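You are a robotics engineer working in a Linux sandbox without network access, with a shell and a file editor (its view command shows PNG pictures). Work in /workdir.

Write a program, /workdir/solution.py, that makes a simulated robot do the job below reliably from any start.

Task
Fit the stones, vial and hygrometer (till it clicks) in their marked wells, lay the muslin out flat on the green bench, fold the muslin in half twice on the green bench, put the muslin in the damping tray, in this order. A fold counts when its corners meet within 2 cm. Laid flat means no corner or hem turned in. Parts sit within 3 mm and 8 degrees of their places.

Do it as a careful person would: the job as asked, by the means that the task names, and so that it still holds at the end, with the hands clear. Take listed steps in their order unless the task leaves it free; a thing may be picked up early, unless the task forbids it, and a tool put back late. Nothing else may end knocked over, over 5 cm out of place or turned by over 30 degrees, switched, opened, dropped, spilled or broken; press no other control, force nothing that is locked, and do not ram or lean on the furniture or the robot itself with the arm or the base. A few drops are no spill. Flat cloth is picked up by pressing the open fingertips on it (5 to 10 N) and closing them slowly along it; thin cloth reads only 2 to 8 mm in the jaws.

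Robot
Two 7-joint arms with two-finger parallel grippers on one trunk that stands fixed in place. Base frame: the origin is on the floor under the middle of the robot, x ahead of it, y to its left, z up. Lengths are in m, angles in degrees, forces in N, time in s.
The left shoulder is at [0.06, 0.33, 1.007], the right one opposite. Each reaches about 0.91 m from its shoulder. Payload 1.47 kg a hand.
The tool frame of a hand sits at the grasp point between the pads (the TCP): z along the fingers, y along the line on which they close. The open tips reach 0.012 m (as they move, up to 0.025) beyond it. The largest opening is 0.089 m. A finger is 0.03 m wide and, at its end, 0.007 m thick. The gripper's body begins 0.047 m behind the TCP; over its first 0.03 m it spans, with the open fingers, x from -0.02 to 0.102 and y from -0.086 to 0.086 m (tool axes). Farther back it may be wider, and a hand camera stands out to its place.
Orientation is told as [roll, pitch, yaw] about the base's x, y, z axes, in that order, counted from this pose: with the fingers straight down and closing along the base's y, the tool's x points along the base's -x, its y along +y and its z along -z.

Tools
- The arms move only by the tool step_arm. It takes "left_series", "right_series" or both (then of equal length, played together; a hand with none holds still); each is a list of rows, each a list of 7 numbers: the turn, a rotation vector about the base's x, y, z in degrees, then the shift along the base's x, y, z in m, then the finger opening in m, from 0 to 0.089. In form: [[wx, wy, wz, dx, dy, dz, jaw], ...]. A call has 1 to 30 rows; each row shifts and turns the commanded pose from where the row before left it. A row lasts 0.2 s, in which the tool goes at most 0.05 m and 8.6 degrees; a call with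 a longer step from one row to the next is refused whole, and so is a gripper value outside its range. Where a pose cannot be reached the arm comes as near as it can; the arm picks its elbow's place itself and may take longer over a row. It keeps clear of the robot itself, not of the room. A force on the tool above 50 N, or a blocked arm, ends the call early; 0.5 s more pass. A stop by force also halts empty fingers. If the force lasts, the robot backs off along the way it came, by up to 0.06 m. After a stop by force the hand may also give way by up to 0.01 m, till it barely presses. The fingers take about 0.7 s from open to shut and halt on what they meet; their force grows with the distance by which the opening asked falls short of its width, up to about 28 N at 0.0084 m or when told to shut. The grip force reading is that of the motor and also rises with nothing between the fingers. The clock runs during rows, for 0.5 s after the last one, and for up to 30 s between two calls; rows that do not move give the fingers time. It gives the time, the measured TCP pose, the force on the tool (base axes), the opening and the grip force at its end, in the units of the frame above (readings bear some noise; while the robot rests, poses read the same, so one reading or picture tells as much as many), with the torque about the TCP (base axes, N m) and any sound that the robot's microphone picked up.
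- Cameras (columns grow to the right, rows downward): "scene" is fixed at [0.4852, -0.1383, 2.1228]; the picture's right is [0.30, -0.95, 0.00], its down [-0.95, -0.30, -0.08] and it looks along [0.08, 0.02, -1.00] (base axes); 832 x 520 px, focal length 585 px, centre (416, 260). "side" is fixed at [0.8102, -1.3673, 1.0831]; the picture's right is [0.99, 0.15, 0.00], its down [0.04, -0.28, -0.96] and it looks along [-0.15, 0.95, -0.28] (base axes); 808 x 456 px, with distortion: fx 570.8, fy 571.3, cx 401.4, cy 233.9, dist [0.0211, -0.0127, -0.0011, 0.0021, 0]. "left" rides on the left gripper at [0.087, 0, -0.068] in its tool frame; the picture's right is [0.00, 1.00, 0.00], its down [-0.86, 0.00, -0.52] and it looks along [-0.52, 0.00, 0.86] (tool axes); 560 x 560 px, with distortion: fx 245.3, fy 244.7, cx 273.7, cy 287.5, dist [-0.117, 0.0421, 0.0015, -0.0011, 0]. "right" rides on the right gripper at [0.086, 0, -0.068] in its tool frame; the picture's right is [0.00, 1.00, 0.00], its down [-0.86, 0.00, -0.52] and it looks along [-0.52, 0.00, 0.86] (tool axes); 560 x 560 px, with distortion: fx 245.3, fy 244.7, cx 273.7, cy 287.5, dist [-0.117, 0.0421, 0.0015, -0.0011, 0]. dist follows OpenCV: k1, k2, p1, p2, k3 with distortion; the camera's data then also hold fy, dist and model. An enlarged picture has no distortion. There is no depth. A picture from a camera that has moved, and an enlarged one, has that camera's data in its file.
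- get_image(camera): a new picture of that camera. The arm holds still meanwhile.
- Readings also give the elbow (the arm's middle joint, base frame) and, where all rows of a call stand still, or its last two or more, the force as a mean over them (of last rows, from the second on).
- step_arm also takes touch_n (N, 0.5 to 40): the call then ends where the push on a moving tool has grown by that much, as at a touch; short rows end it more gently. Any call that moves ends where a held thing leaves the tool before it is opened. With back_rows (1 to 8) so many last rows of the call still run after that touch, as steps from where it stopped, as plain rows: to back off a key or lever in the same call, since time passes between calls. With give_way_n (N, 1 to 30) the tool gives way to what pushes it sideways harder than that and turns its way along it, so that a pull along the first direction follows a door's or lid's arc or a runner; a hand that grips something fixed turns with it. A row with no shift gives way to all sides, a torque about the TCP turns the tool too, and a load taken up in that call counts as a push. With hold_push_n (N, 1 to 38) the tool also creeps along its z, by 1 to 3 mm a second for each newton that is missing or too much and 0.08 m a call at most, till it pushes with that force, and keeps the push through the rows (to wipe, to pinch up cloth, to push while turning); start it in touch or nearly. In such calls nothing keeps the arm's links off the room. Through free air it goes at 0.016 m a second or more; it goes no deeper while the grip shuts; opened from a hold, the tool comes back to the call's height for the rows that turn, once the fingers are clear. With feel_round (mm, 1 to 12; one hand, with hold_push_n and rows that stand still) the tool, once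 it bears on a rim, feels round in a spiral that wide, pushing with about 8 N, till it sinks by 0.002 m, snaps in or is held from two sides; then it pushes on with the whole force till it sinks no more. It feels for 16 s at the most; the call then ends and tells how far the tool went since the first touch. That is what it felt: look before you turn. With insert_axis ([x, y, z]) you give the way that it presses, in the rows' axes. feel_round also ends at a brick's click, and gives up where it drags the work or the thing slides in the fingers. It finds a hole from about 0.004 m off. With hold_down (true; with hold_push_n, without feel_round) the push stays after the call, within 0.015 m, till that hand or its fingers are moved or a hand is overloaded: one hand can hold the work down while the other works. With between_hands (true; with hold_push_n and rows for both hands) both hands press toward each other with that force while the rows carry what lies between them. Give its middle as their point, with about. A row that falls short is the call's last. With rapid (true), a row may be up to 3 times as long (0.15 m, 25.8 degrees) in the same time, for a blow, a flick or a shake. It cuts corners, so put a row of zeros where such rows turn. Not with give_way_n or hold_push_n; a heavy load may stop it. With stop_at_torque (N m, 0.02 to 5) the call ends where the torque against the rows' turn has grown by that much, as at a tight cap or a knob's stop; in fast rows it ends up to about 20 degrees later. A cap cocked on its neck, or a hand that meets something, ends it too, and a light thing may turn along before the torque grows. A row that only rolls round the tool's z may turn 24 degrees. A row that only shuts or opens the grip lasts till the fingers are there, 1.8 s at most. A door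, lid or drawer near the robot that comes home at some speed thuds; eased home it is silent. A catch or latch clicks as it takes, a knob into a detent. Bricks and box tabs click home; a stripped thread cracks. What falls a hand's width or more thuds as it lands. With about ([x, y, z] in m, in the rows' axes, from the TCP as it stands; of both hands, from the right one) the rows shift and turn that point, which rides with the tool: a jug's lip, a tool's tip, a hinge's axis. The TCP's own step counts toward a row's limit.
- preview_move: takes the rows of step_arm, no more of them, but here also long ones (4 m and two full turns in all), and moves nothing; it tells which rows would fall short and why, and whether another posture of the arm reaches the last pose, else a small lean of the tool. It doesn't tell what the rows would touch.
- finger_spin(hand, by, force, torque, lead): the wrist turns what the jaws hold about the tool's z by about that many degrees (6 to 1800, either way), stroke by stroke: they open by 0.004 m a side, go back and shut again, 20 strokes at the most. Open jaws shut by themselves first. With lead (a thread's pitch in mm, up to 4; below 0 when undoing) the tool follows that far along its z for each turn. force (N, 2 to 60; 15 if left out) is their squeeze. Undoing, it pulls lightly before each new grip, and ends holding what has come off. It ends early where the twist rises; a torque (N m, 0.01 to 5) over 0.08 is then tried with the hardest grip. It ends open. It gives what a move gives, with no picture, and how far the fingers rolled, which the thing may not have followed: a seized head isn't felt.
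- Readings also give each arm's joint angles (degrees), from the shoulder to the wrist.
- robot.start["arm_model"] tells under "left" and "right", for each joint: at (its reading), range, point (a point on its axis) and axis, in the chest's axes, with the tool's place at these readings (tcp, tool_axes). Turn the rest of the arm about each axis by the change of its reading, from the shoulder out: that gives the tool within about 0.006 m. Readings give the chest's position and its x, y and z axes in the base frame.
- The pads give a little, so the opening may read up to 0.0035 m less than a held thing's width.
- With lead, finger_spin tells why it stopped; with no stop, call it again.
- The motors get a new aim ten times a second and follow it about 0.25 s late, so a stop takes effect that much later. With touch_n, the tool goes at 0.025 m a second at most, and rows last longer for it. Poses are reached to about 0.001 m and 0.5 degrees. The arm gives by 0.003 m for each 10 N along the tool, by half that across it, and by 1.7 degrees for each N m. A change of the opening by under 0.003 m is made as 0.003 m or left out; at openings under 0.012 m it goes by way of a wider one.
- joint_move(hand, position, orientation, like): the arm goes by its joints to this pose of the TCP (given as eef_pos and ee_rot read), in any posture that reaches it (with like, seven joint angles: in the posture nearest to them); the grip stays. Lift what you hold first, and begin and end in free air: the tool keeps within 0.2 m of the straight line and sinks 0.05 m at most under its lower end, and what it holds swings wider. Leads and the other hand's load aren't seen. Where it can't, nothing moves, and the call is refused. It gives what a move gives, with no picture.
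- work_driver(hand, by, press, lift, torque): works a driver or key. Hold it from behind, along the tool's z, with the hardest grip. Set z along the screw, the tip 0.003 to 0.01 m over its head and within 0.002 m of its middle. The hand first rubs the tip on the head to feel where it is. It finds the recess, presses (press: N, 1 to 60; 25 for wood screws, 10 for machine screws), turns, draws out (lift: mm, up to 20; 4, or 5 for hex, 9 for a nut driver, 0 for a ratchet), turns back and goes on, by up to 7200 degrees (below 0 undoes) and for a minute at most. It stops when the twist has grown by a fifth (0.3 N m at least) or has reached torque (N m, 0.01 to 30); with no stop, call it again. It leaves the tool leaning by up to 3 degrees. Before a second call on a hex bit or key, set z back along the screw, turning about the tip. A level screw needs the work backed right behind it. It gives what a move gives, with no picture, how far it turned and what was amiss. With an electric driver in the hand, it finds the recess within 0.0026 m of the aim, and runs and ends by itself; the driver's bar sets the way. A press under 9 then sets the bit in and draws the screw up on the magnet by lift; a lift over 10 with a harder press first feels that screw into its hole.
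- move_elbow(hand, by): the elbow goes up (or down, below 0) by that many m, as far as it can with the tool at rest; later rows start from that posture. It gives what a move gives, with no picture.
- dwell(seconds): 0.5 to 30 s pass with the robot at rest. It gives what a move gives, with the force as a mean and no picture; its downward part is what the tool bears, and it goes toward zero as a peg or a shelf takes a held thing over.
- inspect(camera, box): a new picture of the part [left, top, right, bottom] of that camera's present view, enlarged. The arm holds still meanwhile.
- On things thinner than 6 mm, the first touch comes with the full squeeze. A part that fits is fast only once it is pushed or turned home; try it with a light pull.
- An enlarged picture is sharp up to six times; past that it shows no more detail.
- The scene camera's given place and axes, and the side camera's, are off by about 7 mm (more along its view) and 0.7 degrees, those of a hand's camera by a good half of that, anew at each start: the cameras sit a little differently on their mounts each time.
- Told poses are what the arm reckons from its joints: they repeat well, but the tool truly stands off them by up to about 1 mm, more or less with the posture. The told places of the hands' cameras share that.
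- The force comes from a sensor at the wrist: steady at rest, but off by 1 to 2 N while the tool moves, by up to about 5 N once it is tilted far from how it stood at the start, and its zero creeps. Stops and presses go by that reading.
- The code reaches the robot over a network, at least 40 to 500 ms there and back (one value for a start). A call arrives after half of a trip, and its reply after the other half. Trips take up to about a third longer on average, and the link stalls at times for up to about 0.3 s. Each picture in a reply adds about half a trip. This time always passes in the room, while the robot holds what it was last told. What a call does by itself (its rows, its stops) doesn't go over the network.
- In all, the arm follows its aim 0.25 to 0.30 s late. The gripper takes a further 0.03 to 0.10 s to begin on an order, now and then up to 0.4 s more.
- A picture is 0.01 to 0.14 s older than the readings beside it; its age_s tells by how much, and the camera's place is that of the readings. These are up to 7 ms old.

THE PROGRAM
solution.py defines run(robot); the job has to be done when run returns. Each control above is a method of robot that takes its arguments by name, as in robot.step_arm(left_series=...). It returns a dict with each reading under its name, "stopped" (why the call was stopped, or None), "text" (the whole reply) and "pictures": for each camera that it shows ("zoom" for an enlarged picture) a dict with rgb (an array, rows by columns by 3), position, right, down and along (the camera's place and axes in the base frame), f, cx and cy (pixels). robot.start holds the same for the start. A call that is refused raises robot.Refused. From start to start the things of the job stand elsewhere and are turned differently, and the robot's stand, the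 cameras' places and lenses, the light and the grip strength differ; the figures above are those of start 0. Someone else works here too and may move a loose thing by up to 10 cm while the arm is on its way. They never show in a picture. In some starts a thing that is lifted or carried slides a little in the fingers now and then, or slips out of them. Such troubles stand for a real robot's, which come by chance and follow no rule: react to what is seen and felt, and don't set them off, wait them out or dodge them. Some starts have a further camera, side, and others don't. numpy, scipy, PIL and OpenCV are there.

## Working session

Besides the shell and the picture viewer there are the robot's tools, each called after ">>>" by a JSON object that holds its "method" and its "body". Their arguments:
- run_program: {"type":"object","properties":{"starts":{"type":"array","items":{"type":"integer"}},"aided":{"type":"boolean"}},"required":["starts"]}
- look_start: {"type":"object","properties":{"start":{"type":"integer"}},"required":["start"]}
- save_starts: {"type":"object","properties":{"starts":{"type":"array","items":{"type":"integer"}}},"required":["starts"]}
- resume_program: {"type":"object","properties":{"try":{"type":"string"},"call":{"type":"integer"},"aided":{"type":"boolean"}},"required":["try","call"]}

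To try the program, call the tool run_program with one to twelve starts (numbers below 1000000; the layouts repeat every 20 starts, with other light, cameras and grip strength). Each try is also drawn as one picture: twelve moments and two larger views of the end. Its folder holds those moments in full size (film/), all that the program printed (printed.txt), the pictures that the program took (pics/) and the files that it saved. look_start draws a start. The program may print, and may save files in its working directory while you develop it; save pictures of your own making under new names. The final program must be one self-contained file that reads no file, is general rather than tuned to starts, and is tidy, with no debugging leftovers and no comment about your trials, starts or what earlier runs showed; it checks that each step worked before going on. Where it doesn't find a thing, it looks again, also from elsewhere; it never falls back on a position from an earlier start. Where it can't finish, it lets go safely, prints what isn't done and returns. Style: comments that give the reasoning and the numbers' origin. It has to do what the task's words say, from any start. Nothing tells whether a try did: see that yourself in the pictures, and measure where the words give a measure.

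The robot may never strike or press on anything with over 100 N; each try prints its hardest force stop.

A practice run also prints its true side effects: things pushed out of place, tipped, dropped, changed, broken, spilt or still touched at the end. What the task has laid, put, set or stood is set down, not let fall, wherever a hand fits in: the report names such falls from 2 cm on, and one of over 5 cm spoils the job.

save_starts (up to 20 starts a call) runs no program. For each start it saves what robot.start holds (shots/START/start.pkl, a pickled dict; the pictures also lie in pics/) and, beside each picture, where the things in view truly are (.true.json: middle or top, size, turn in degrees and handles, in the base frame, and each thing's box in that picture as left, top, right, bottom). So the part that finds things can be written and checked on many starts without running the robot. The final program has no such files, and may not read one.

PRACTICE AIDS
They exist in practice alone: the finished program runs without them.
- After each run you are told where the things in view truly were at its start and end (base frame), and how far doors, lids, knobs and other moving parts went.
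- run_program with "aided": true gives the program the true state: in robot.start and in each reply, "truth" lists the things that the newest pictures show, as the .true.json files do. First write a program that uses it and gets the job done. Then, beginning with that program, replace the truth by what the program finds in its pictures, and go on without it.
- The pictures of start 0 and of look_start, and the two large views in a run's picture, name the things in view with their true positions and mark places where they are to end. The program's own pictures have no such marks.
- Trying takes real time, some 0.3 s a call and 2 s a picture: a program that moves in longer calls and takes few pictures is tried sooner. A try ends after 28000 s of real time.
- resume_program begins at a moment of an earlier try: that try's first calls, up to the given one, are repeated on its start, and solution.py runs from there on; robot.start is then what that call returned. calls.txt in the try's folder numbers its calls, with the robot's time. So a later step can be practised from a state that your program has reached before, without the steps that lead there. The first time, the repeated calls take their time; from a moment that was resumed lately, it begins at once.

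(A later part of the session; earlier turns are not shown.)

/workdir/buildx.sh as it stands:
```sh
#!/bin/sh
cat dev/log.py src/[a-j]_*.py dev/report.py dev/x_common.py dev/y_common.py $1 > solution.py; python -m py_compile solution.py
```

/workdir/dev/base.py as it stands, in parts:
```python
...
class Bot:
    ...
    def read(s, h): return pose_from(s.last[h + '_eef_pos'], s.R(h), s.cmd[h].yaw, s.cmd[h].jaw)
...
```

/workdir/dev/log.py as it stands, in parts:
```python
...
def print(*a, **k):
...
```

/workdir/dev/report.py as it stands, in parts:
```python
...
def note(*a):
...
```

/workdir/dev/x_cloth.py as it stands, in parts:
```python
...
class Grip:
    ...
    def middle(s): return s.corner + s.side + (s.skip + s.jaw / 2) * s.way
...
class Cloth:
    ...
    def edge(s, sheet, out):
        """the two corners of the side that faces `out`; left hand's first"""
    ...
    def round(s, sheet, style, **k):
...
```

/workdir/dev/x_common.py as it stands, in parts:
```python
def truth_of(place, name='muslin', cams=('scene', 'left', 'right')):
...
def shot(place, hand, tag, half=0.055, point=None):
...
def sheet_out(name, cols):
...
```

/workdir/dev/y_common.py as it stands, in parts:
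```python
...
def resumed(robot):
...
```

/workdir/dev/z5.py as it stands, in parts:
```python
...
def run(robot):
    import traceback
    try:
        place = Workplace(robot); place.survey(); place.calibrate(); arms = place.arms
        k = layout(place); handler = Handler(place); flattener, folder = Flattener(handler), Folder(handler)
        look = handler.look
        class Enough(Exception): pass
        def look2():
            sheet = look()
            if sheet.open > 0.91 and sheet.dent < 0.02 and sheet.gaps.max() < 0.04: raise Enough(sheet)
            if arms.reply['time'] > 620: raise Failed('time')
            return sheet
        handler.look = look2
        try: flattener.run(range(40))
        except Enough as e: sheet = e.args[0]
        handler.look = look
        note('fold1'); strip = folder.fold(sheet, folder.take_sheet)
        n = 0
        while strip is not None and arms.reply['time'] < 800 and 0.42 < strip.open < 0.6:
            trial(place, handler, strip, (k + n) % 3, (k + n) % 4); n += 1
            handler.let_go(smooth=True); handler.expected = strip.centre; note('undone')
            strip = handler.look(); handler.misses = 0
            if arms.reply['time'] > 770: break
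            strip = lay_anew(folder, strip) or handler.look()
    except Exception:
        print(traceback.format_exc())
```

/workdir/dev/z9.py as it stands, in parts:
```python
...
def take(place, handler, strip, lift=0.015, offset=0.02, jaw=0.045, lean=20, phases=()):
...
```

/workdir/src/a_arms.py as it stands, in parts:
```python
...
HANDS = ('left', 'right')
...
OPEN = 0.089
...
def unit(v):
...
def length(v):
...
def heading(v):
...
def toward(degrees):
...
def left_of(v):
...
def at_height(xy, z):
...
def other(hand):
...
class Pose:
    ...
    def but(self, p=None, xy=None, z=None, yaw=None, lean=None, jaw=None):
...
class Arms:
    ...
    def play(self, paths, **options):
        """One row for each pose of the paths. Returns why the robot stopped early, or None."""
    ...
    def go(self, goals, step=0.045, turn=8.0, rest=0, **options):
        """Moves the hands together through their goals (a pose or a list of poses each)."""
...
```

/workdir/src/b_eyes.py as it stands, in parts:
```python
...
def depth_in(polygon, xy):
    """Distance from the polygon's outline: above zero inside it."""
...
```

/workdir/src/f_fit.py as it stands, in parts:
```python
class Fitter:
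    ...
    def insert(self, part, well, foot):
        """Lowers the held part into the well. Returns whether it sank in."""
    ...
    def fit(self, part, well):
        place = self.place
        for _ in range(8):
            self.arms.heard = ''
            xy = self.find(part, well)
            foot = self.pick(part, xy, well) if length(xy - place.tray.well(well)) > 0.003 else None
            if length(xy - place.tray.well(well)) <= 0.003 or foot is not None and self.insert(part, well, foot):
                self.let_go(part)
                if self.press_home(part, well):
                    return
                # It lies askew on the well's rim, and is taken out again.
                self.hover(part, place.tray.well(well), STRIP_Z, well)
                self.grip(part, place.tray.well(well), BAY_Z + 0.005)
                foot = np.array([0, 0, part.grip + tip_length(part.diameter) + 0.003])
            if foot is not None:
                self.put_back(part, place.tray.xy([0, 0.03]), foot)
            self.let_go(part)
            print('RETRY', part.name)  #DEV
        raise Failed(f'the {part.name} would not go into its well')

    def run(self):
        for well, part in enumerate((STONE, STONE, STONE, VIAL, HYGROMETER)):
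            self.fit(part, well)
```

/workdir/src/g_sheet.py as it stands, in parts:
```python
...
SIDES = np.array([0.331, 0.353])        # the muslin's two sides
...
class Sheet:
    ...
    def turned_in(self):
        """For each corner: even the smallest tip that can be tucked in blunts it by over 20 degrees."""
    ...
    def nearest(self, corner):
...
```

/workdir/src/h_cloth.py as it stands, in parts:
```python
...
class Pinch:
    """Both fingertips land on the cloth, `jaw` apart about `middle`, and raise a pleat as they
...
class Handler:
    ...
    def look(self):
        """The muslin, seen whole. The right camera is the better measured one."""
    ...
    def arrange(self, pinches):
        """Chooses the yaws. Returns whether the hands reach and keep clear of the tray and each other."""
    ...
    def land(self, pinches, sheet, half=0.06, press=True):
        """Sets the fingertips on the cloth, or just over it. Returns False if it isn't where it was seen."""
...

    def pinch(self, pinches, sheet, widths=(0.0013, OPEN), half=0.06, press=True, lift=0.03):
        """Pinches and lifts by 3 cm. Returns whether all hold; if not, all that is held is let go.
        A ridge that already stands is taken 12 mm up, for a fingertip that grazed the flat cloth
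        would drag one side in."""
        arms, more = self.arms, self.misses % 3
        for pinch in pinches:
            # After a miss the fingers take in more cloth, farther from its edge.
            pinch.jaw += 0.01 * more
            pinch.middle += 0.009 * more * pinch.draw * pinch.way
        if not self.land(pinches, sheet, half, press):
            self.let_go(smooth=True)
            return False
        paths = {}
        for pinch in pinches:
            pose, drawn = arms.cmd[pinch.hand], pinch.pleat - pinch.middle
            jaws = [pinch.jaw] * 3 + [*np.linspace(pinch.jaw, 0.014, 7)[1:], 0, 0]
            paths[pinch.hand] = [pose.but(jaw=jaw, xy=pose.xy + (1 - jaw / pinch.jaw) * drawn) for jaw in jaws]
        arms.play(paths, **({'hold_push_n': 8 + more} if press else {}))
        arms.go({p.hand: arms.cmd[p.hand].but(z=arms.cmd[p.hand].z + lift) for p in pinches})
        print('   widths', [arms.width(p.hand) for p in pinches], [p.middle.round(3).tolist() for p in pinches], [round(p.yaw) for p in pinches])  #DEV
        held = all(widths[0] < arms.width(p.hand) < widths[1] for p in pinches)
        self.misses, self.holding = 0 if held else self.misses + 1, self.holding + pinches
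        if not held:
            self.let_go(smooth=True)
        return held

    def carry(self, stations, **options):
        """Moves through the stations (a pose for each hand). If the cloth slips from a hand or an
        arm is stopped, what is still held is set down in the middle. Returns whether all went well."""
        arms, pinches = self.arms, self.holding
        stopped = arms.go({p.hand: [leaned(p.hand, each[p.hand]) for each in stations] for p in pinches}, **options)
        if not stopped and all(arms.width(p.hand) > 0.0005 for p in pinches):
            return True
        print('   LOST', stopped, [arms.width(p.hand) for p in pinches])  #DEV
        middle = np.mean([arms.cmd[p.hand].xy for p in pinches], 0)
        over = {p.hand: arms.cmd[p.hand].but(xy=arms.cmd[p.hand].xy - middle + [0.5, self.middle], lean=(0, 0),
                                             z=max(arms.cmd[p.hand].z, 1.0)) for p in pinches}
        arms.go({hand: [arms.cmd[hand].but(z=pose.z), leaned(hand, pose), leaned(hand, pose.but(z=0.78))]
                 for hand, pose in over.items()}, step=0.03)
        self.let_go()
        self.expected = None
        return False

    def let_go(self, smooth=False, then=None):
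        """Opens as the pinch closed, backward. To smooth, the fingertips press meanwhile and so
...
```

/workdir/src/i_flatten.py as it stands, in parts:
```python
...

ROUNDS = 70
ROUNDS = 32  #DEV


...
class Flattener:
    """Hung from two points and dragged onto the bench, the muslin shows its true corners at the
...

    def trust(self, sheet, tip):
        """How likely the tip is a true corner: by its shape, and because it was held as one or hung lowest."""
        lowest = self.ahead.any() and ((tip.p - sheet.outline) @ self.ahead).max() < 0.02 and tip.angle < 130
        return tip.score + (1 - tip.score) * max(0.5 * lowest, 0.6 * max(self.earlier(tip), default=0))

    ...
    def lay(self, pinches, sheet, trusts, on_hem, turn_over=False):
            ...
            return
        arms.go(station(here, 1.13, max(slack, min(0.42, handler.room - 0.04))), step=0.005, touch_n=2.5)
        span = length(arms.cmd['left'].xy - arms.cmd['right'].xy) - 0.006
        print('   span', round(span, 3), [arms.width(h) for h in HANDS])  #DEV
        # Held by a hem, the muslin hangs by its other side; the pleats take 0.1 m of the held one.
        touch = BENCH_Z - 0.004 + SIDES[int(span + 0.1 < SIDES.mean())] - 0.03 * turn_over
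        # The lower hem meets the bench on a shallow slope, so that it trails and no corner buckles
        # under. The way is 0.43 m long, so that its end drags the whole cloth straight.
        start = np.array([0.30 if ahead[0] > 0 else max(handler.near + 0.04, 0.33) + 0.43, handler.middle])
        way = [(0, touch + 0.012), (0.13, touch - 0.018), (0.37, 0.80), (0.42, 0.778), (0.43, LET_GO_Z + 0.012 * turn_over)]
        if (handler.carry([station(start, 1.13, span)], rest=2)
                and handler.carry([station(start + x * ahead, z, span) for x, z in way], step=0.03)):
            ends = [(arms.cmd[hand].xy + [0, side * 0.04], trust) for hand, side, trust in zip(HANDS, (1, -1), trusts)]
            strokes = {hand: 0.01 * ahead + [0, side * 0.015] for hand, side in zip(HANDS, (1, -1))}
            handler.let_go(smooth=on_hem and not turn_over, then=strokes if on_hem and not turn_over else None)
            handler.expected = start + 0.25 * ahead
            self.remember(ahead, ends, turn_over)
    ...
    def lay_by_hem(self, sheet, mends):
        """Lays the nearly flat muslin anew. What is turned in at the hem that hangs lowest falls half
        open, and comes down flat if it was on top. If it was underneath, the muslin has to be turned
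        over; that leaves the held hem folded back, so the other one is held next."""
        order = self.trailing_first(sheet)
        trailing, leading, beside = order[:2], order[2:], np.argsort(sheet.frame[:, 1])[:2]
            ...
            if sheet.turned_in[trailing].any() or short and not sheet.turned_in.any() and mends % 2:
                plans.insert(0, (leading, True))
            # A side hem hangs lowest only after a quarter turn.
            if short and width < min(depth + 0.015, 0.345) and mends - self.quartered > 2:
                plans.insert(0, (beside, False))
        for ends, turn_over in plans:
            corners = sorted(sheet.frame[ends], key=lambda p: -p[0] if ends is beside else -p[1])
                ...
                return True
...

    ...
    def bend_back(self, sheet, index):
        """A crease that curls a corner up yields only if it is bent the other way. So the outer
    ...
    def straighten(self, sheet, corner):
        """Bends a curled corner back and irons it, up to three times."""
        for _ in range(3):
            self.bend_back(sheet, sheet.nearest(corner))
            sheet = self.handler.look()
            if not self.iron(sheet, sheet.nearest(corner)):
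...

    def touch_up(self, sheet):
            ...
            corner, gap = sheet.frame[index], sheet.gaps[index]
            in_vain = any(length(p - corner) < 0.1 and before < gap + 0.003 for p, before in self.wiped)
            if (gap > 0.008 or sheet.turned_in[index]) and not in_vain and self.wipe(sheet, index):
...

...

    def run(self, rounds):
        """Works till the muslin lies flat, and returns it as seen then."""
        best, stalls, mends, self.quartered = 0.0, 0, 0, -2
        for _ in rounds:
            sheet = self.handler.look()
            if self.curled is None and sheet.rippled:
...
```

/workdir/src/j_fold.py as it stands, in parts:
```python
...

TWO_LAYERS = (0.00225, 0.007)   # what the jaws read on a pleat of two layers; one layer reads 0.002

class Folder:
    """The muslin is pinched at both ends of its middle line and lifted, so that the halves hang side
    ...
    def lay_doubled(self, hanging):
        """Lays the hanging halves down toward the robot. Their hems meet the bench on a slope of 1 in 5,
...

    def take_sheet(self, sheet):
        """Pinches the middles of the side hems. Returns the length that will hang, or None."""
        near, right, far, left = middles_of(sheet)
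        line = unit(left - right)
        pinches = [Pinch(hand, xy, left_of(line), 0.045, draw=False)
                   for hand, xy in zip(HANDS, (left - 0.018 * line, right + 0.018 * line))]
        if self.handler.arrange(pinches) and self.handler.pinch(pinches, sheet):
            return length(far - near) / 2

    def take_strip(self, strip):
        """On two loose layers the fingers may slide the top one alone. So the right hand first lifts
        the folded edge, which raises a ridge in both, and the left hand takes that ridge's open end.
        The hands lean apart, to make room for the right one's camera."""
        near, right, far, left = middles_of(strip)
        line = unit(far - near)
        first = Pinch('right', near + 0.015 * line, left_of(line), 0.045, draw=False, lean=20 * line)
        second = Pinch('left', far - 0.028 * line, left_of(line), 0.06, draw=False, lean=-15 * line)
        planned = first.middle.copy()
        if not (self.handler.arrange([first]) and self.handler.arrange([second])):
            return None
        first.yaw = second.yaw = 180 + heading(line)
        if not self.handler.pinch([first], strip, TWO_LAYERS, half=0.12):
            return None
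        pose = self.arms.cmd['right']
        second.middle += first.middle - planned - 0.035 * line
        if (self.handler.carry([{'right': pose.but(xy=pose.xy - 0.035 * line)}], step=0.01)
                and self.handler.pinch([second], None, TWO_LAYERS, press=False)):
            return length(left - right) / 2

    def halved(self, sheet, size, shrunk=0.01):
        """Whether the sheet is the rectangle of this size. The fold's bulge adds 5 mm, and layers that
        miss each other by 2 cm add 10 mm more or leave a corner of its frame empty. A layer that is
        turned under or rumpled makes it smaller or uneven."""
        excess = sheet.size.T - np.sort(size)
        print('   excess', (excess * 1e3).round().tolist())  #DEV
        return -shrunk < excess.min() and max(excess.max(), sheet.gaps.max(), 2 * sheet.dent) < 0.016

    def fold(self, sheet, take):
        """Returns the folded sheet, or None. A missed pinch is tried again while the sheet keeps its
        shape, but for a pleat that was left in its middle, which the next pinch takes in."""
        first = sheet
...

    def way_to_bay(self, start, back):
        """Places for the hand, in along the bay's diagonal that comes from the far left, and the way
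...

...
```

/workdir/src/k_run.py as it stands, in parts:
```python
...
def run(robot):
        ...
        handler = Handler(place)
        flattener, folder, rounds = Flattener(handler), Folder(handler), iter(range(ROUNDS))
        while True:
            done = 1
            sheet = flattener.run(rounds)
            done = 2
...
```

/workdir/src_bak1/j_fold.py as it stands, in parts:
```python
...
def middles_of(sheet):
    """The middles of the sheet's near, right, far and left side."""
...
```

View /workdir/v/m.png

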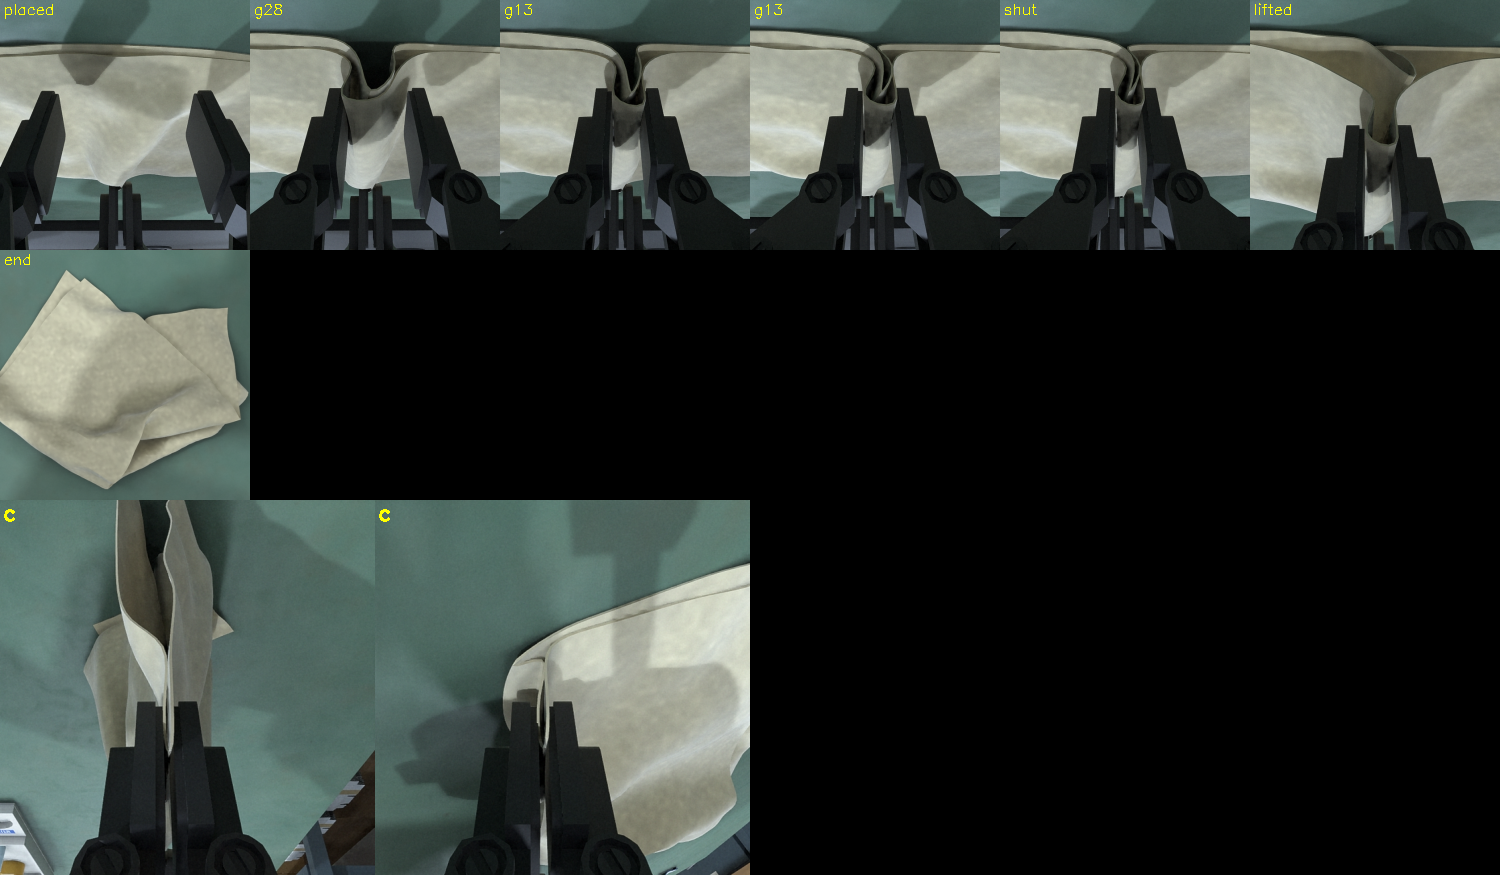

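```bash
cd /workdir; cp -r src src_bak7; python - <<'EOF'
import re
def sub(path, old, new):
    s = open(path).read(); assert s.count(old) == 1, (path, old[:60], s.count(old)); open(path, 'w').write(s.replace(old, new))

h = 'src/h_cloth.py'
s = open(h).read()
a, b = s.index("    def pinch(self, pinches, sheet"), s.index("    def carry(self, stations")
s = s[:a] + '''    def shut(self, pinches, widths, lift, **push):
        """Closes the fingers slowly and lifts. Returns whether all hold; if not, all that is held is let go."""
        arms, paths = self.arms, {}
        for pinch in pinches:
            pose, drawn = arms.cmd[pinch.hand], pinch.pleat - pinch.middle
            jaws = [pose.jaw] * 3 + [*np.linspace(pose.jaw, 0.014, 7)[1:], 0, 0]
            paths[pinch.hand] = [pose.but(jaw=jaw, xy=pose.xy + (1 - jaw / pose.jaw) * drawn) for jaw in jaws]
        arms.play(paths, **push)
        arms.go({p.hand: arms.cmd[p.hand].but(z=arms.cmd[p.hand].z + lift) for p in pinches})
        print('   widths', [arms.width(p.hand) for p in pinches], [p.middle.round(3).tolist() for p in pinches], [round(p.yaw) for p in pinches])  #DEV
        held = all(widths[0] < arms.width(p.hand) < widths[1] for p in pinches)
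        self.misses, self.holding = 0 if held else self.misses + 1, self.holding + pinches
        if not held:
            self.let_go(smooth=True)
        return held

    def pinch(self, pinches, sheet, widths=(0.0013, OPEN), half=0.06, lift=0.03):
        """Picks the cloth up. A pleat of one layer reads 2 mm in the jaws, and one that reads less is about to slip."""
        more = self.misses % 3
        for pinch in pinches:
            # After a miss the fingers take in more cloth, farther from its edge.
            pinch.jaw += 0.01 * more
            pinch.middle += 0.009 * more * pinch.draw * pinch.way
        return self.land(pinches, sheet, half) and self.shut(pinches, widths, lift, hold_push_n=8 + more)

''' + s[b:]
open(h, 'w').write(s)

j = 'src/j_fold.py'
s = open(j).read()
a, b = s.index("    def take_sheet"), s.index("    def way_to_bay")
s = s[:a] + '''    def take_sheet(self, sheet):
        """Pinches the middles of the side hems. Returns the length that will hang, or None."""
        near, right, far, left = middles_of(sheet)
        line = unit(left - right)
        # The far half ends on top, and the second fold draws it out by 4 mm against the other.
        ahead = -0.002 * left_of(line)
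        pinches = [Pinch(hand, xy + ahead, left_of(line), 0.045, draw=False)
                   for hand, xy in zip(HANDS, (left - 0.018 * line, right + 0.018 * line))]
        if self.handler.arrange(pinches) and self.handler.pinch(pinches, sheet):
            return length(far - near) / 2
        return None

    def take_strip(self, strip):
        """On two loose layers the fingers may slide the top one alone. So the right hand pinches them
        by the fold and draws them 35 mm along, which raises a ridge in both. The left fingers keep that
        ridge upright between them, 10 mm over the flat cloth, and then close on its open end.
        The hands lean apart, to make room for the right one's camera."""
        handler, arms = self.handler, self.arms
        near, right, far, left = middles_of(strip)
        line = unit(far - near)
        # The left half ends below, where it takes the outside of the bend, so it is given 2.5 mm more.
        aside, draw = -0.0025 * left_of(line), -0.035 * line
        first = Pinch('right', near + 0.024 * line + aside, left_of(line), 0.045, draw=False, lean=20 * line)
        second = Pinch('left', far - 0.028 * line + aside, left_of(line), 0.06, draw=False, lean=-15 * line)
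        planned = first.middle.copy()
        if not (handler.arrange([first]) and handler.arrange([second])):
            return None
        first.yaw = second.yaw = 180 + heading(line)
        if not handler.pinch([first], strip, (0.0017, TWO_LAYERS[1]), half=0.12, lift=0.015):
            return None
        second.middle += first.middle - planned
        if handler.land([second], None, press=False):
            second.middle += draw
            drawn = {'left': second.pose(0.014).but(jaw=0.028), 'right': arms.cmd['right'].but(xy=arms.cmd['right'].xy + draw)}
            if not arms.go(drawn, step=0.007) and handler.shut([second], TWO_LAYERS, lift=0.015):
                return length(left - right) / 2
        handler.let_go(smooth=True)
        return None

    def halved(self, sheet, size, shrunk=0.01, grown=0.016):
        """Whether the sheet is the rectangle of this size. The fold's bulge adds 5 mm, and layers that
        miss each other by 2 cm add 10 mm more or leave a corner of its frame empty. A layer that is
        turned under or rumpled makes it smaller or uneven."""
        excess = sheet.size.T - np.sort(size)
        print('   excess', (excess * 1e3).round().tolist())  #DEV
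        return -shrunk < excess.min() and max(excess.max(), sheet.gaps.max(), 2 * sheet.dent) < grown

    def fold(self, sheet, take):
        """Returns the folded sheet, or None. A missed pinch is tried again while the sheet keeps its shape."""
        size = sheet.size
        for _ in range(4):
            hanging = take(sheet)
            if hanging:
                return self.lay_doubled(hanging)
            sheet = self.handler.look()
            if abs(sheet.size - size).max() > 0.012 or sheet.gaps.max() > 0.016:
                break
        return None

    def fold_twice(self, sheet):
        """Returns the muslin folded in four, or None if a fold didn't come out true."""
        near, right, far, left = middles_of(sheet)
        depth, width = SIDES if length(left - right) > length(far - near) else SIDES[::-1]
        self.tail = toward(45)
        note('fold1')  #DEV
        strip = self.fold(sheet, self.take_sheet)
        if strip is None or not self.halved(strip, [depth / 2, width]):
            return None
        note('fold2')  #DEV
        packet = self.fold(strip, self.take_strip)
        # Here the outer layers are already 1 cm short for going round the inner ones, so less is allowed.
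        return packet if packet is not None and self.halved(packet, SIDES / 2, grown=0.013) else None

''' + s[b:]
s = s.replace("TWO_LAYERS = (0.00225, 0.007)   # what the jaws read on a pleat of two layers; one layer reads 0.002",
              "TWO_LAYERS = (0.00225, 0.0055)  # the jaws' reading on a pleat of two layers; a crumpled one reads more")
open(j, 'w').write(s)

i = 'src/i_flatten.py'
sub(i, "ROUNDS = 70\nROUNDS = 32  #DEV\n", "PATIENCE = 5400                 # seconds, after which the muslin is given up\nPATIENCE = 1400  #DEV\n")
sub(i, "    def run(self, rounds):", "    def run(self):")
sub(i, "        for _ in rounds:\n", "        while self.arms.reply['time'] < PATIENCE:\n")
sub(i, "max(handler.near + 0.04, 0.33) + 0.43, handler.middle])", "min(handler.near + 0.49, 0.785), handler.middle])")
sub(i, """                plans.insert(0, (leading, True))
""", """                plans.insert(0, (leading, True))
            elif any(sheet.turned_in[index] and self.gaps_wiped(sheet.frame[index]) for index in leading):
                # What a wipe has not opened lies underneath.
                plans.insert(0, (trailing, True))
""")
sub(i, """    def trust(self, sheet, tip):""", """    def gaps_wiped(self, corner):
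        \"\"\"The corner's gap before each wipe that it has had since the muslin was laid.\"\"\"
        return [gap for xy, gap in self.wiped if length(xy - corner) < 0.1]

    def trust(self, sheet, tip):""")
sub(i, "in_vain = any(length(p - corner) < 0.1 and before < gap + 0.003 for p, before in self.wiped)", "in_vain = any(before < gap + 0.003 for before in self.gaps_wiped(corner))")
sub(i, """        \"\"\"Bends a curled corner back and irons it, up to three times.\"\"\"
        for _ in range(3):
            self.bend_back(sheet, sheet.nearest(corner))
""", """        \"\"\"Bends a curled corner back and irons it, up to three times. Each time it creeps 24 mm outward.\"\"\"
        for _ in range(3):
            if depth_in(self.handler.place.bench, sheet.frame[sheet.nearest(corner)]) < 0.035:
                return
            self.bend_back(sheet, sheet.nearest(corner))
""")
k = 'src/k_run.py'
sub(k, "flattener, folder, rounds = Flattener(handler), Folder(handler), iter(range(ROUNDS))", "flattener, folder = Flattener(handler), Folder(handler)")
sub(k, "flattener.run(rounds)", "flattener.run()")
sub('src/f_fit.py', "for _ in range(8):", "for _ in range(12):")
EOF
grep -h "^band" runs/046*/log.txt; cat dev/y_common.py | head -40
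cat > dev/zz.py <<'EOF'
def true_corners(place):
    return np.array(truth_of(place, cams=('left', 'right', 'scene'))['own_corners'])
mm = lambda a: (np.asarray(a) * 1e3).round().astype(int).tolist()
def run(robot):
    import traceback
    try:
        place, handler = resumed(robot)
        arms = place.arms; folder = Folder(handler); strip = handler.look()
        C0 = true_corners(place); order = np.lexsort((C0[:, 2], C0[:, 1] < strip.centre[1]))[[3, 2, 0, 1]][::-1]
        hanging = folder.take_strip(strip)
        shot(place, 'left', 'held', 0.055, arms.pose('left').p - [0, 0, 0.02])
        if hanging:
            packet = folder.lay_doubled(hanging); print(folder.halved(packet, SIDES / 2, grown=0.013))
        C = true_corners(place)[order]
        print('STATE x', mm(C[:, 0] - C[:, 0].max()), 'y', mm(C[:, 1] - C[:, 1].max()), 'z', mm(C[:, 2] - 0.73))
        shot(place, 'right', 'end', 0.12, at_height(handler.expected, 0.735)); sheet_out('ridge', 6)
    except Exception:
        print(traceback.format_exc())
EOF
./buildx.sh dev/zz.py
```

```text
band -0.212 0.398 middle 0.093 near 0.318
band -0.206 0.402 middle 0.098 near 0.3
band -0.218 0.394 middle 0.088 near 0.3
band -0.172 0.394 middle 0.1 near 0.3
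band -0.292 0.35 middle 0.029 near 0.3
band -0.173 0.446 middle 0.1 near 0.3
band -0.069 0.498 middle 0.141 near 0.314
band -0.176 0.402 middle 0.1 near 0.3
band -0.214 0.402 middle 0.094 near 0.3
band -0.061 0.446 middle 0.149 near 0.3
band -0.273 0.346 middle 0.037 near 0.3
band -0.251 0.354 middle 0.051 near 0.3

def corners(place, tag):
    t = truth_of(place, cams=('right', 'left', 'scene'))
    C = np.array(t['own_corners']); mm = lambda a: (np.asarray(a) * 1e3).round().astype(int).tolist()
    print('TRUE', tag, mm(C), 'sides', mm(length(C - np.roll(C, -1, 0))), 'top', t.get('top_z'), [place.arms.width(h) for h in HANDS])

VIEWS = []
def snap(place, cam, tag, box=None):
    robot = place.arms.robot
    r = robot.get_image(camera=cam) if box is None else robot.inspect(camera=cam, box=box)
    im = cv2.resize(r['pictures'][cam if box is None else 'zoom']['rgb'], (375, 375), interpolation=cv2.INTER_AREA)
    cv2.putText(im, tag, (3, 20), 0, 0.7, (255, 255, 0), 2); VIEWS.append(im)
    S = VIEWS + [im * 0] * (-len(VIEWS) % 4)
    cv2.imwrite('views.png', np.vstack([np.hstack(S[i:i + 4]) for i in range(0, len(S), 4)])[..., ::-1])

def resumed(robot):
    place = quick_setup(robot); handler = Handler(place)
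    handler.expected = np.array(truth_of(place)['centre'][:2])
    return place, handler

def finish(place, handler, folder, packet):
    print('stow', folder.stow(packet)); note('tray')
    handler.look_at('right', place.tray.centre)
    v = place.eyes.zoom('right', at_height(place.tray.centre, BAY_Z), 0.24)
    report(handler, v, Sheet(evenly(evenly(place.tray.xy(BAY_MIDDLE + BAY_HALF * SQUARE).repeat(20, 0)))), BAY_Z)

def rel(place, tag):
    """true corners in mm from their mean"""
    t = truth_of(place, cams=('right', 'left', 'scene')); C = np.array(t['own_corners'])
    print('REL', tag, ((C - [*C[:, :2].mean(0), 0.73]) * 1e3).round().astype(int).tolist(), 'spread', round(1e3 * max(length(a - b) for a in C for b in C)), [place.arms.width(h) for h in HANDS])

def watch_folds(place, handler):
    carry, pinch, let_go = handler.carry, handler.pinch, handler.let_go
    def wrap_(f, tag):
        def g(*a, **o):
            r = f(*a, **o); rel(place, tag); return r
        return g
    handler.carry, handler.pinch, handler.let_go = wrap_(carry, 'carried'), wrap_(pinch, 'pinched'), wrap_(let_go, 'let go')
```

>>> {"method": "resume_program", "body": {"try": "047_start361", "call": 132, "aided": true}}

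```text
start 361: the program ran to its end; ended at 346 s after 32 calls; force stops 0; side effects: none; picture: runs/054_start361/film.png
truly, at the start (base frame, m): damping tray middle [0.417, -0.452, 0.745], turned -1.0 degrees; clay stone middle [0.361, -0.561, 0.749], turned 179.0 degrees; clay stone middle [0.362, -0.493, 0.749], turned 179.0 degrees; clay stone middle [0.363, -0.425, 0.749], turned 179.0 degrees; water vial middle [0.472, -0.453, 0.774], turned 179.0 degrees; hygrometer middle [0.471, -0.553, 0.748], turned -1.0 degrees; muslin middle [0.603, 0.324, 0.752], its own corners [[0.617, 0.384, 0.731], [0.698, 0.327, 0.743], [0.575, 0.279, 0.753], [0.521, 0.374, 0.731]], 16% lying open; green bench top [0.58, -0.18, 0.73], turned -90.0 degrees; damper top [0.417, -0.495, 0.737], turned -1.0 degrees
truly, at the end (base frame, m): damping tray middle [0.417, -0.452, 0.745], turned -1.0 degrees; clay stone middle [0.361, -0.561, 0.749], turned 179.0 degrees; clay stone middle [0.362, -0.493, 0.749], turned 179.0 degrees; clay stone middle [0.363, -0.425, 0.749], turned 179.0 degrees; water vial middle [0.472, -0.453, 0.774], turned 179.0 degrees; hygrometer middle [0.471, -0.553, 0.748], turned -1.0 degrees; muslin middle [0.505, 0.102, 0.733], its own corners [[0.576, 0.181, 0.735], [0.567, 0.177, 0.74], [0.596, 0.186, 0.731], [0.602, 0.178, 0.739]], 28% lying open; green bench top [0.58, -0.18, 0.73], turned -90.0 degrees; damper top [0.417, -0.495, 0.737], turned -1.0 degrees
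```

```bash
cd /workdir; cat runs/054*/log.txt
```

```text
fingers left [-1.4 -3.1  5.6] 0.19
fingers right [-0.6  2.6  1.9] 0.15
band -0.207 0.39 middle 0.092 near 0.3
LOOK 1  t298 a0.50 0.49 size [167, 165, 355, 352] gaps [0, 4, 3, 1] skew [2, 2, 6, 1] dent 2 z 9 true [9, 10, 343, 347, 352, 356]
   shift right [2. 0.] 0.94
   widths [0.0041] [[0.444, 0.087]] [181]
   widths [0.003] [[0.522, 0.088]] [181]
LOOK 2  t345 a0.28 0.28 size [169, 170, 190, 194] gaps [1, 5, 6, 2] skew [1, 13, 12, 3] dent 1 z 10 true [11, 13, 21, 26, 32, 35]
   excess [[4.0, 13.0], [5.0, 17.0]]
False
STATE x [-6, 0, -26, -35] y [0, -8, -5, -9] z [1, 9, 5, 10]
```

View /workdir/runs/054_start361/ridge.png

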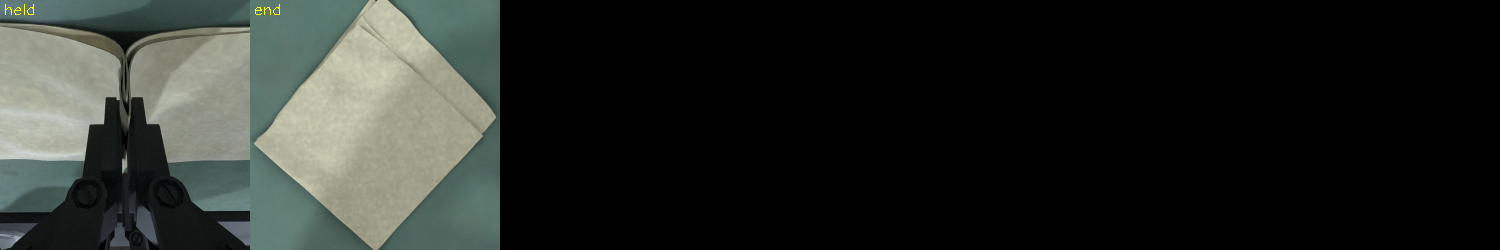

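```bash
cd /workdir; for d in runs/044* runs/046*; do awk -v d=$d '/^LOOK/ {if (buf!="" && ($0 ~ /fold2/ || infold)) {print d, buf, "=>", $3, $4, $5, $6; } infold = ($0 ~ /fold1/) || (infold && $0 !~ /one|tray|a0\.2/); buf=""} /widths/ && infold {buf = buf " " $2}' $d/log.txt; done; for r in 047 048 049; do echo $r; grep -hE "widths|DRAWN|VARIANT|^TRY|^==|offset" runs/$r*/log.txt | cut -c1-160; done
```

```text
runs/044_start329  [0.0039] [0.0036] => fold2 t729 a0.27 0.26
runs/046_start340  [0.0015] => fold2 t1290 a0.49 0.48
runs/046_start340  [0.0] => t1312 a0.49 0.48 size
runs/046_start340  [0.0036] [0.0024] => t1380 a0.29 0.29 size
runs/046_start342  [0.0024] [0.0041] => fold2 t589 a0.27 0.26
runs/046_start344  [0.0] => fold2 t833 a0.52 0.49
runs/046_start344  [0.0015] => t860 a0.48 0.47 size
runs/046_start344  [0.0024] [0.0068] => t912 a0.29 0.28 size
runs/046_start344  [0.0024] [0.0071] => fold2 t1214 a0.46 0.44
runs/046_start344  [0.0041] [0.0044] => t1286 a0.27 0.26 size
runs/046_start345  [0.0023] [0.011] => fold2 t597 a0.46 0.45
runs/046_start345  [0.0027] [0.0057] => t658 a0.28 0.27 size
runs/046_start346  [0.0023] [0.0036] => fold2 t1149 a0.26 0.26
runs/046_start347  [0.0016] => fold2 t873 a0.49 0.49
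runs/046_start347  [0.002] => t896 a0.49 0.48 size
runs/046_start347  [0.0104] => t918 a0.48 0.48 size
runs/046_start347  [0.01] => t940 a0.47 0.46 size
runs/046_start347  [0.0028] [0.0028] => t993 a0.29 0.28 size
runs/046_start348  [0.0036] [0.0036] => fold2 t546 a0.27 0.26
runs/046_start349  [0.0036] [0.0031] => fold2 t735 a0.27 0.26
runs/046_start350  [0.0023] [0.0034] => fold2 t808 a0.26 0.26
047
   widths [0.0023] [[0.411, 0.228]] [104]
   widths [0.0044, 0.0088] [[0.593, 0.279], [0.486, 0.069]] [205, 147]
   widths [0.0104, 0.0021] [[0.344, 0.242], [0.503, 0.032]] [260, 211]
   widths [0.0088, 0.0021] [[0.704, 0.2], [0.705, -0.046]] [180, 180]
   widths [0.0023, 0.0021] [[0.532, 0.24], [0.556, -0.026]] [186, 186]
   widths [0.0023, 0.0021] [[0.708, 0.215], [0.714, -0.05]] [181, 181]
   widths [0.0023, 0.0021] [[0.534, 0.195], [0.543, -0.051]] [182, 182]
   widths [0.0021, 0.0021] [[0.513, 0.276], [0.481, 0.015]] [173, 173]
   widths [0.0021, 0.0021] [[0.619, -0.069], [0.348, -0.059]] [88, 268]
   widths [0.0021, 0.0021] [[0.593, 0.226], [0.589, -0.072]] [269, 269]
   widths [0.0021] [[0.434, 0.083]] [179]
   widths [0.0021] [[0.544, 0.081]] [179]
   widths [0.0029] [[0.399, 0.084]] [175]
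   widths [0.0016] [[0.504, 0.075]] [175]
   widths [0.0027] [[0.535, 0.351]] [271]
   widths [0.0083, 0.0024] [[0.624, 0.406], [0.492, 0.192]] [291, 160]
   widths [0.0036, 0.0024] [[0.355, 0.32], [0.507, 0.065]] [265, 247]
   widths [0.0092, 0.002] [[0.727, 0.31], [0.516, 0.127]] [236, 149]
   widths [0.002, 0.002] [[0.59, 0.167], [0.361, 0.028]] [124, 124]
   widths [0.002, 0.002] [[0.713, 0.306], [0.721, 0.039]] [183, 183]
   widths [0.0, 0.0015] [[0.53, 0.312], [0.544, 0.049]] [188, 188]
   widths [0.0044, 0.0024] [[0.33, 0.297], [0.345, 0.059]] [182, 182]
   widths [0.0015, 0.0032] [[0.576, 0.301], [0.363, 0.064]] [174, 208]
   widths [0.0041, 0.0048] [[0.718, 0.325], [0.739, 0.007]] [306, 75]
   widths [0.0056, 0.002] [[0.747, 0.317], [0.588, 0.15]] [157, 73]
   widths [0.002, 0.002] [[0.574, 0.292], [0.585, 0.037]] [183, 183]
   widths [0.002, 0.0] [[0.715, 0.317], [0.717, 0.03]] [181, 181]
   widths [0.002, 0.002] [[0.725, 0.286], [0.72, 0.04]] [179, 179]
   widths [0.0024] [[0.697, 0.284]] [220]
   widths [0.0031, 0.002] [[0.617, 0.199], [0.452, 0.068]] [248, 68]
   widths [0.0041, 0.002] [[0.73, 0.171], [0.678, -0.028]] [263, 172]
   widths [0.002, 0.0027] [[0.562, 0.101], [0.741, -0.044]] [218, 151]
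   widths [0.002, 0.0031] [[0.353, 0.182], [0.572, 0.107]] [255, 170]
   widths [0.002, 0.0044] [[0.455, 0.143], [0.729, -0.058]] [242, 237]
   widths [0.0031, 0.002] [[0.333, 0.196], [0.345, -0.101]] [249, 143]
   widths [0.002, 0.0048] [[0.327, 0.206], [0.335, -0.059]] [188, 137]
   widths [0.002] [[0.506, -0.005]] [224]
   widths [0.002, 0.002] [[0.649, 0.21], [0.384, -0.043]] [138, 136]
   widths [0.0, 0.002] [[0.71, 0.243], [0.529, 0.053]] [171, 143]
   widths [0.0105, 0.002] [[0.697, 0.257], [0.532, 0.058]] [140, 140]
   widths [0.002, 0.002] [[0.367, 0.185], [0.365, -0.08]] [181, 181]
   widths [0.002, 0.002] [[0.558, 0.21], [0.531, -0.073]] [174, 174]
   widths [0.002, 0.002] [[0.486, 0.204], [0.49, -0.103]] [91, 91]
   widths [0.0024] [[0.445, 0.053]] [179]
   widths [0.0092] [[0.5, 0.052]] [179]
   widths [0.0036] [[0.504, 0.27]] [139]
   widths [0.0033, 0.002] [[0.627, 0.285], [0.534, 0.092]] [226, 107]
   widths [0.0033, 0.002] [[0.705, 0.249], [0.547, 0.044]] [225, 118]
   widths [0.0033, 0.0026] [[0.34, 0.29], [0.515, 0.107]] [241, 231]
   widths [0.0023, 0.002] [[0.546, 0.263], [0.471, 0.03]] [162, 162]
   widths [0.0043, 0.002] [[0.349, 0.262], [0.355, 0.006]] [182, 182]
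   widths [0.002, 0.002] [[0.539, 0.301], [0.525, 0.022]] [179, 179]
   widths [0.002, 0.002] [[0.466, 0.281], [0.483, -0.023]] [93, 93]
   widths [0.005] [[0.432, 0.12]] [179]
   widths [0.0036] [[0.483, 0.12]] [179]
   widths [0.0024] [[0.532, 0.232]] [165]
   widths [0.0019] [[0.526, 0.037]] [200]
   widths [0.0019] [[0.533, 0.054]] [157]
   widths [0.0019] [[0.632, 0.091]] [176]
   widths [0.0019] [[0.451, 0.139]] [75]
   widths [0.0019, 0.0016] [[0.6, 0.291], [0.54, 0.082]] [290, 125]
   widths [0.0019, 0.0032] [[0.533, 0.2], [0.708, 0.002]] [211, 199]
   widths [0.0019, 0.0019] [[0.354, 0.251], [0.614, 0.195]] [255, 255]
   widths [0.0019, 0.0019] [[0.592, 0.271], [0.579, -0.02]] [267, 267]
   widths [0.004] [[0.439, 0.115]] [179]
   widths [0.0036] [[0.538, 0.113]] [179]
   widths [0.0019, 0.0016] [[0.429, 0.242], [0.391, -0.004]] [170, 170]
   widths [0.0036] [[0.463, 0.122]] [183]
   widths [0.0019] [[0.563, 0.127]] [183]
   widths [0.0108] [[0.417, 0.111]] [181]
   widths [0.0] [[0.519, 0.112]] [181]
   widths [0.0043] [[0.37, 0.118]] [172]
   widths [0.0] [[0.452, 0.107]] [172]
   widths [0.002] [[0.609, 0.332]] [128]
   widths [0.0031, 0.0017] [[0.658, 0.235], [0.438, 0.01]] [201, 137]
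   widths [0.002, 0.002] [[0.579, 0.128], [0.662, -0.11]] [272, 221]
   widths [0.0008, 0.002] [[0.355, 0.214], [0.379, -0.046]] [185, 185]
   widths [0.002, 0.0025] [[0.461, 0.253], [0.497, -0.037]] [97, 97]
   widths [0.0028] [[0.458, 0.078]] [177]
   widths [0.0036] [[0.541, 0.074]] [177]
   widths [0.0017, 0.002] [[0.425, 0.209], [0.415, -0.044]] [178, 178]
   widths [0.002] [[0.452, 0.075]] [172]
   widths [0.002] [[0.534, 0.064]] [172]
   widths [0.002] [[0.43, 0.148]] [79]
   widths [0.0115, 0.0027] [[0.604, 0.303], [0.469, 0.091]] [177, 139]
   widths [0.0032, 0.002] [[0.331, 0.224], [0.357, -0.025]] [223, 142]
   widths [0.002, 0.002] [[0.548, 0.249], [0.571, -0.012]] [186, 186]
   widths [0.002, 0.0027] [[0.586, 0.228], [0.603, -0.058]] [92, 92]
   widths [0.0045] [[0.429, 0.086]] [179]
   widths [0.0055] [[0.497, 0.085]] [179]
   widths [0.0032] [[0.458, 0.352]] [224]
   widths [0.0023, 0.002] [[0.655, 0.219], [0.526, 0.069]] [248, 123]
   widths [0.002, 0.002] [[0.536, 0.116], [0.711, -0.042]] [217, 140]
   widths [0.002, 0.002] [[0.35, 0.235], [0.607, 0.221]] [266, 266]
   widths [0.002, 0.0032] [[0.714, 0.214], [0.702, -0.031]] [178, 178]
   widths [0.002, 0.0036] [[0.532, 0.209], [0.344, -0.007]] [183, 201]
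   widths [0.0016, 0.0043] [[0.722, 0.23], [0.743, -0.032]] [183, 67]
   widths [0.0023] [[0.566, 0.077]] [149]
   widths [0.002, 0.0029] [[0.613, 0.19], [0.491, 0.085]] [270, 94]
   widths [0.004, 0.002] [[0.381, 0.24], [0.499, 0.043]] [313, 214]
   widths [0.0029, 0.002] [[0.749, 0.202], [0.736, -0.05]] [281, 182]
   widths [0.0023, 0.002] [[0.754, 0.281], [0.739, 0.004]] [210, 56]
   widths [0.0032, 0.002] [[0.707, 0.251], [0.571, 0.107]] [277, 101]
   widths [0.002] [[0.334, -0.004]] [86]
   widths [0.0029, 0.0] [[0.603, 0.266], [0.519, 0.008]] [221, 128]
   widths [0.0029, 0.002] [[0.601, 0.266], [0.488, 0.012]] [273, 167]
   widths [0.0016] [[0.531, 0.29]] [106]
   widths [0.0027, 0.002] [[0.61, 0.304], [0.483, 0.046]] [192, 169]
   widths [0.002, 0.002] [[0.374, 0.297], [0.557, 0.095]] [217, 217]
   widths [0.002, 0.002] [[0.584, 0.227], [0.602, -0.087]] [93, 93]
   widths [0.002] [[0.449, 0.09]] [179]
   widths [0.0031] [[0.535, 0.089]] [179]
   widths [0.002, 0.002] [[0.423, 0.236], [0.43, -0.053]] [182, 182]
   widths [0.0023] [[0.456, 0.058]] [186]
   widths [0.0027] [[0.541, 0.067]] [186]
   widths [0.0097] [[0.441, 0.053]] [185]
   widths [0.0027] [[0.495, 0.057]] [185]
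   widths [0.0052] [[0.558, 0.3]] [154]
   widths [0.0048] [[0.642, 0.108]] [136]
   widths [0.003, 0.01] [[0.538, 0.287], [0.458, 0.09]] [157, 79]
   widths [0.0019, 0.0019] [[0.538, 0.11], [0.341, -0.075]] [146, 118]
   widths [0.0019, 0.0019] [[0.65, 0.215], [0.443, -0.036]] [148, 95]
   widths [0.0019, 0.0019] [[0.536, 0.099], [0.324, -0.071]] [127, 127]
   widths [0.0015, 0.0019] [[0.575, 0.241], [0.599, -0.071]] [94, 94]
   widths [0.0022] [[0.438, 0.091]] [181]
   widths [0.0033] [[0.523, 0.092]] [181]
   widths [0.0019, 0.0019] [[0.41, 0.227], [0.402, -0.042]] [178, 178]
   widths [0.0022] [[0.452, 0.063]] [185]
   widths [0.0044] [[0.505, 0.068]] [185]
   widths [0.0019, 0.0022] [[0.395, 0.189], [0.409, -0.07]] [183, 183]
   widths [0.0022] [[0.438, 0.082]] [179]
   widths [0.0081] [[0.486, 0.082]] [179]
   widths [0.0019, 0.0022] [[0.377, 0.215], [0.382, -0.044]] [179, 179]
   widths [0.0022] [[0.436, 0.095]] [178]
   widths [0.0037] [[0.52, 0.091]] [178]
   widths [0.0024] [[0.416, 0.33]] [117]
   widths [0.0028, 0.0024] [[0.618, 0.231], [0.583, -0.004]] [232, 155]
   widths [0.0024, 0.0021] [[0.7, 0.235], [0.539, -0.015]] [144, 177]
   widths [0.0021, 0.0021] [[0.563, 0.072], [0.365, -0.115]] [133, 133]
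   widths [0.0024, 0.0021] [[0.587, 0.225], [0.579, -0.055]] [268, 268]
   widths [0.0028] [[0.444, 0.092]] [183]
   widths [0.0] [[0.503, 0.095]] [183]
   widths [0.0038, 0.0018] [[0.4, 0.214], [0.357, -0.031]] [166, 166]
   widths [0.0073] [[0.45, 0.096]] [189]
   widths [0.0] [[0.508, 0.105]] [189]
   widths [0.0027] [[0.57, 0.313]] [230]
   widths [0.0032] [[0.678, 0.265]] [94]
   widths [0.0035, 0.0035] [[0.63, 0.281], [0.509, 0.141]] [210, 313]
   widths [0.0035, 0.0032] [[0.73, 0.225], [0.692, 0.021]] [271, 105]
   widths [0.0041, 0.0024] [[0.727, 0.164], [0.67, -0.037]] [277, 117]
   widths [0.0032, 0.0019] [[0.378, 0.248], [0.425, -0.002]] [215, 147]
   widths [0.0019, 0.0019] [[0.492, 0.131], [0.709, -0.049]] [222, 237]
   widths [0.0019, 0.0019] [[0.493, 0.255], [0.497, -0.047]] [91, 91]
   widths [0.0041] [[0.434, 0.098]] [180]
   widths [0.0019] [[0.481, 0.097]] [180]
   widths [0.0019, 0.0019] [[0.393, 0.228], [0.389, -0.039]] [181, 181]
   widths [0.0027] [[0.415, 0.103]] [183]
   widths [0.0035] [[0.5, 0.106]] [183]
048
   widths [0.01] [[0.448, 0.089]] [181]
   widths [0.003] [[0.521, 0.09]] [181]
049
   widths [0.0022] [[0.438, 0.09]] [181]
   widths [0.0033] [[0.516, 0.091]] [181]
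```

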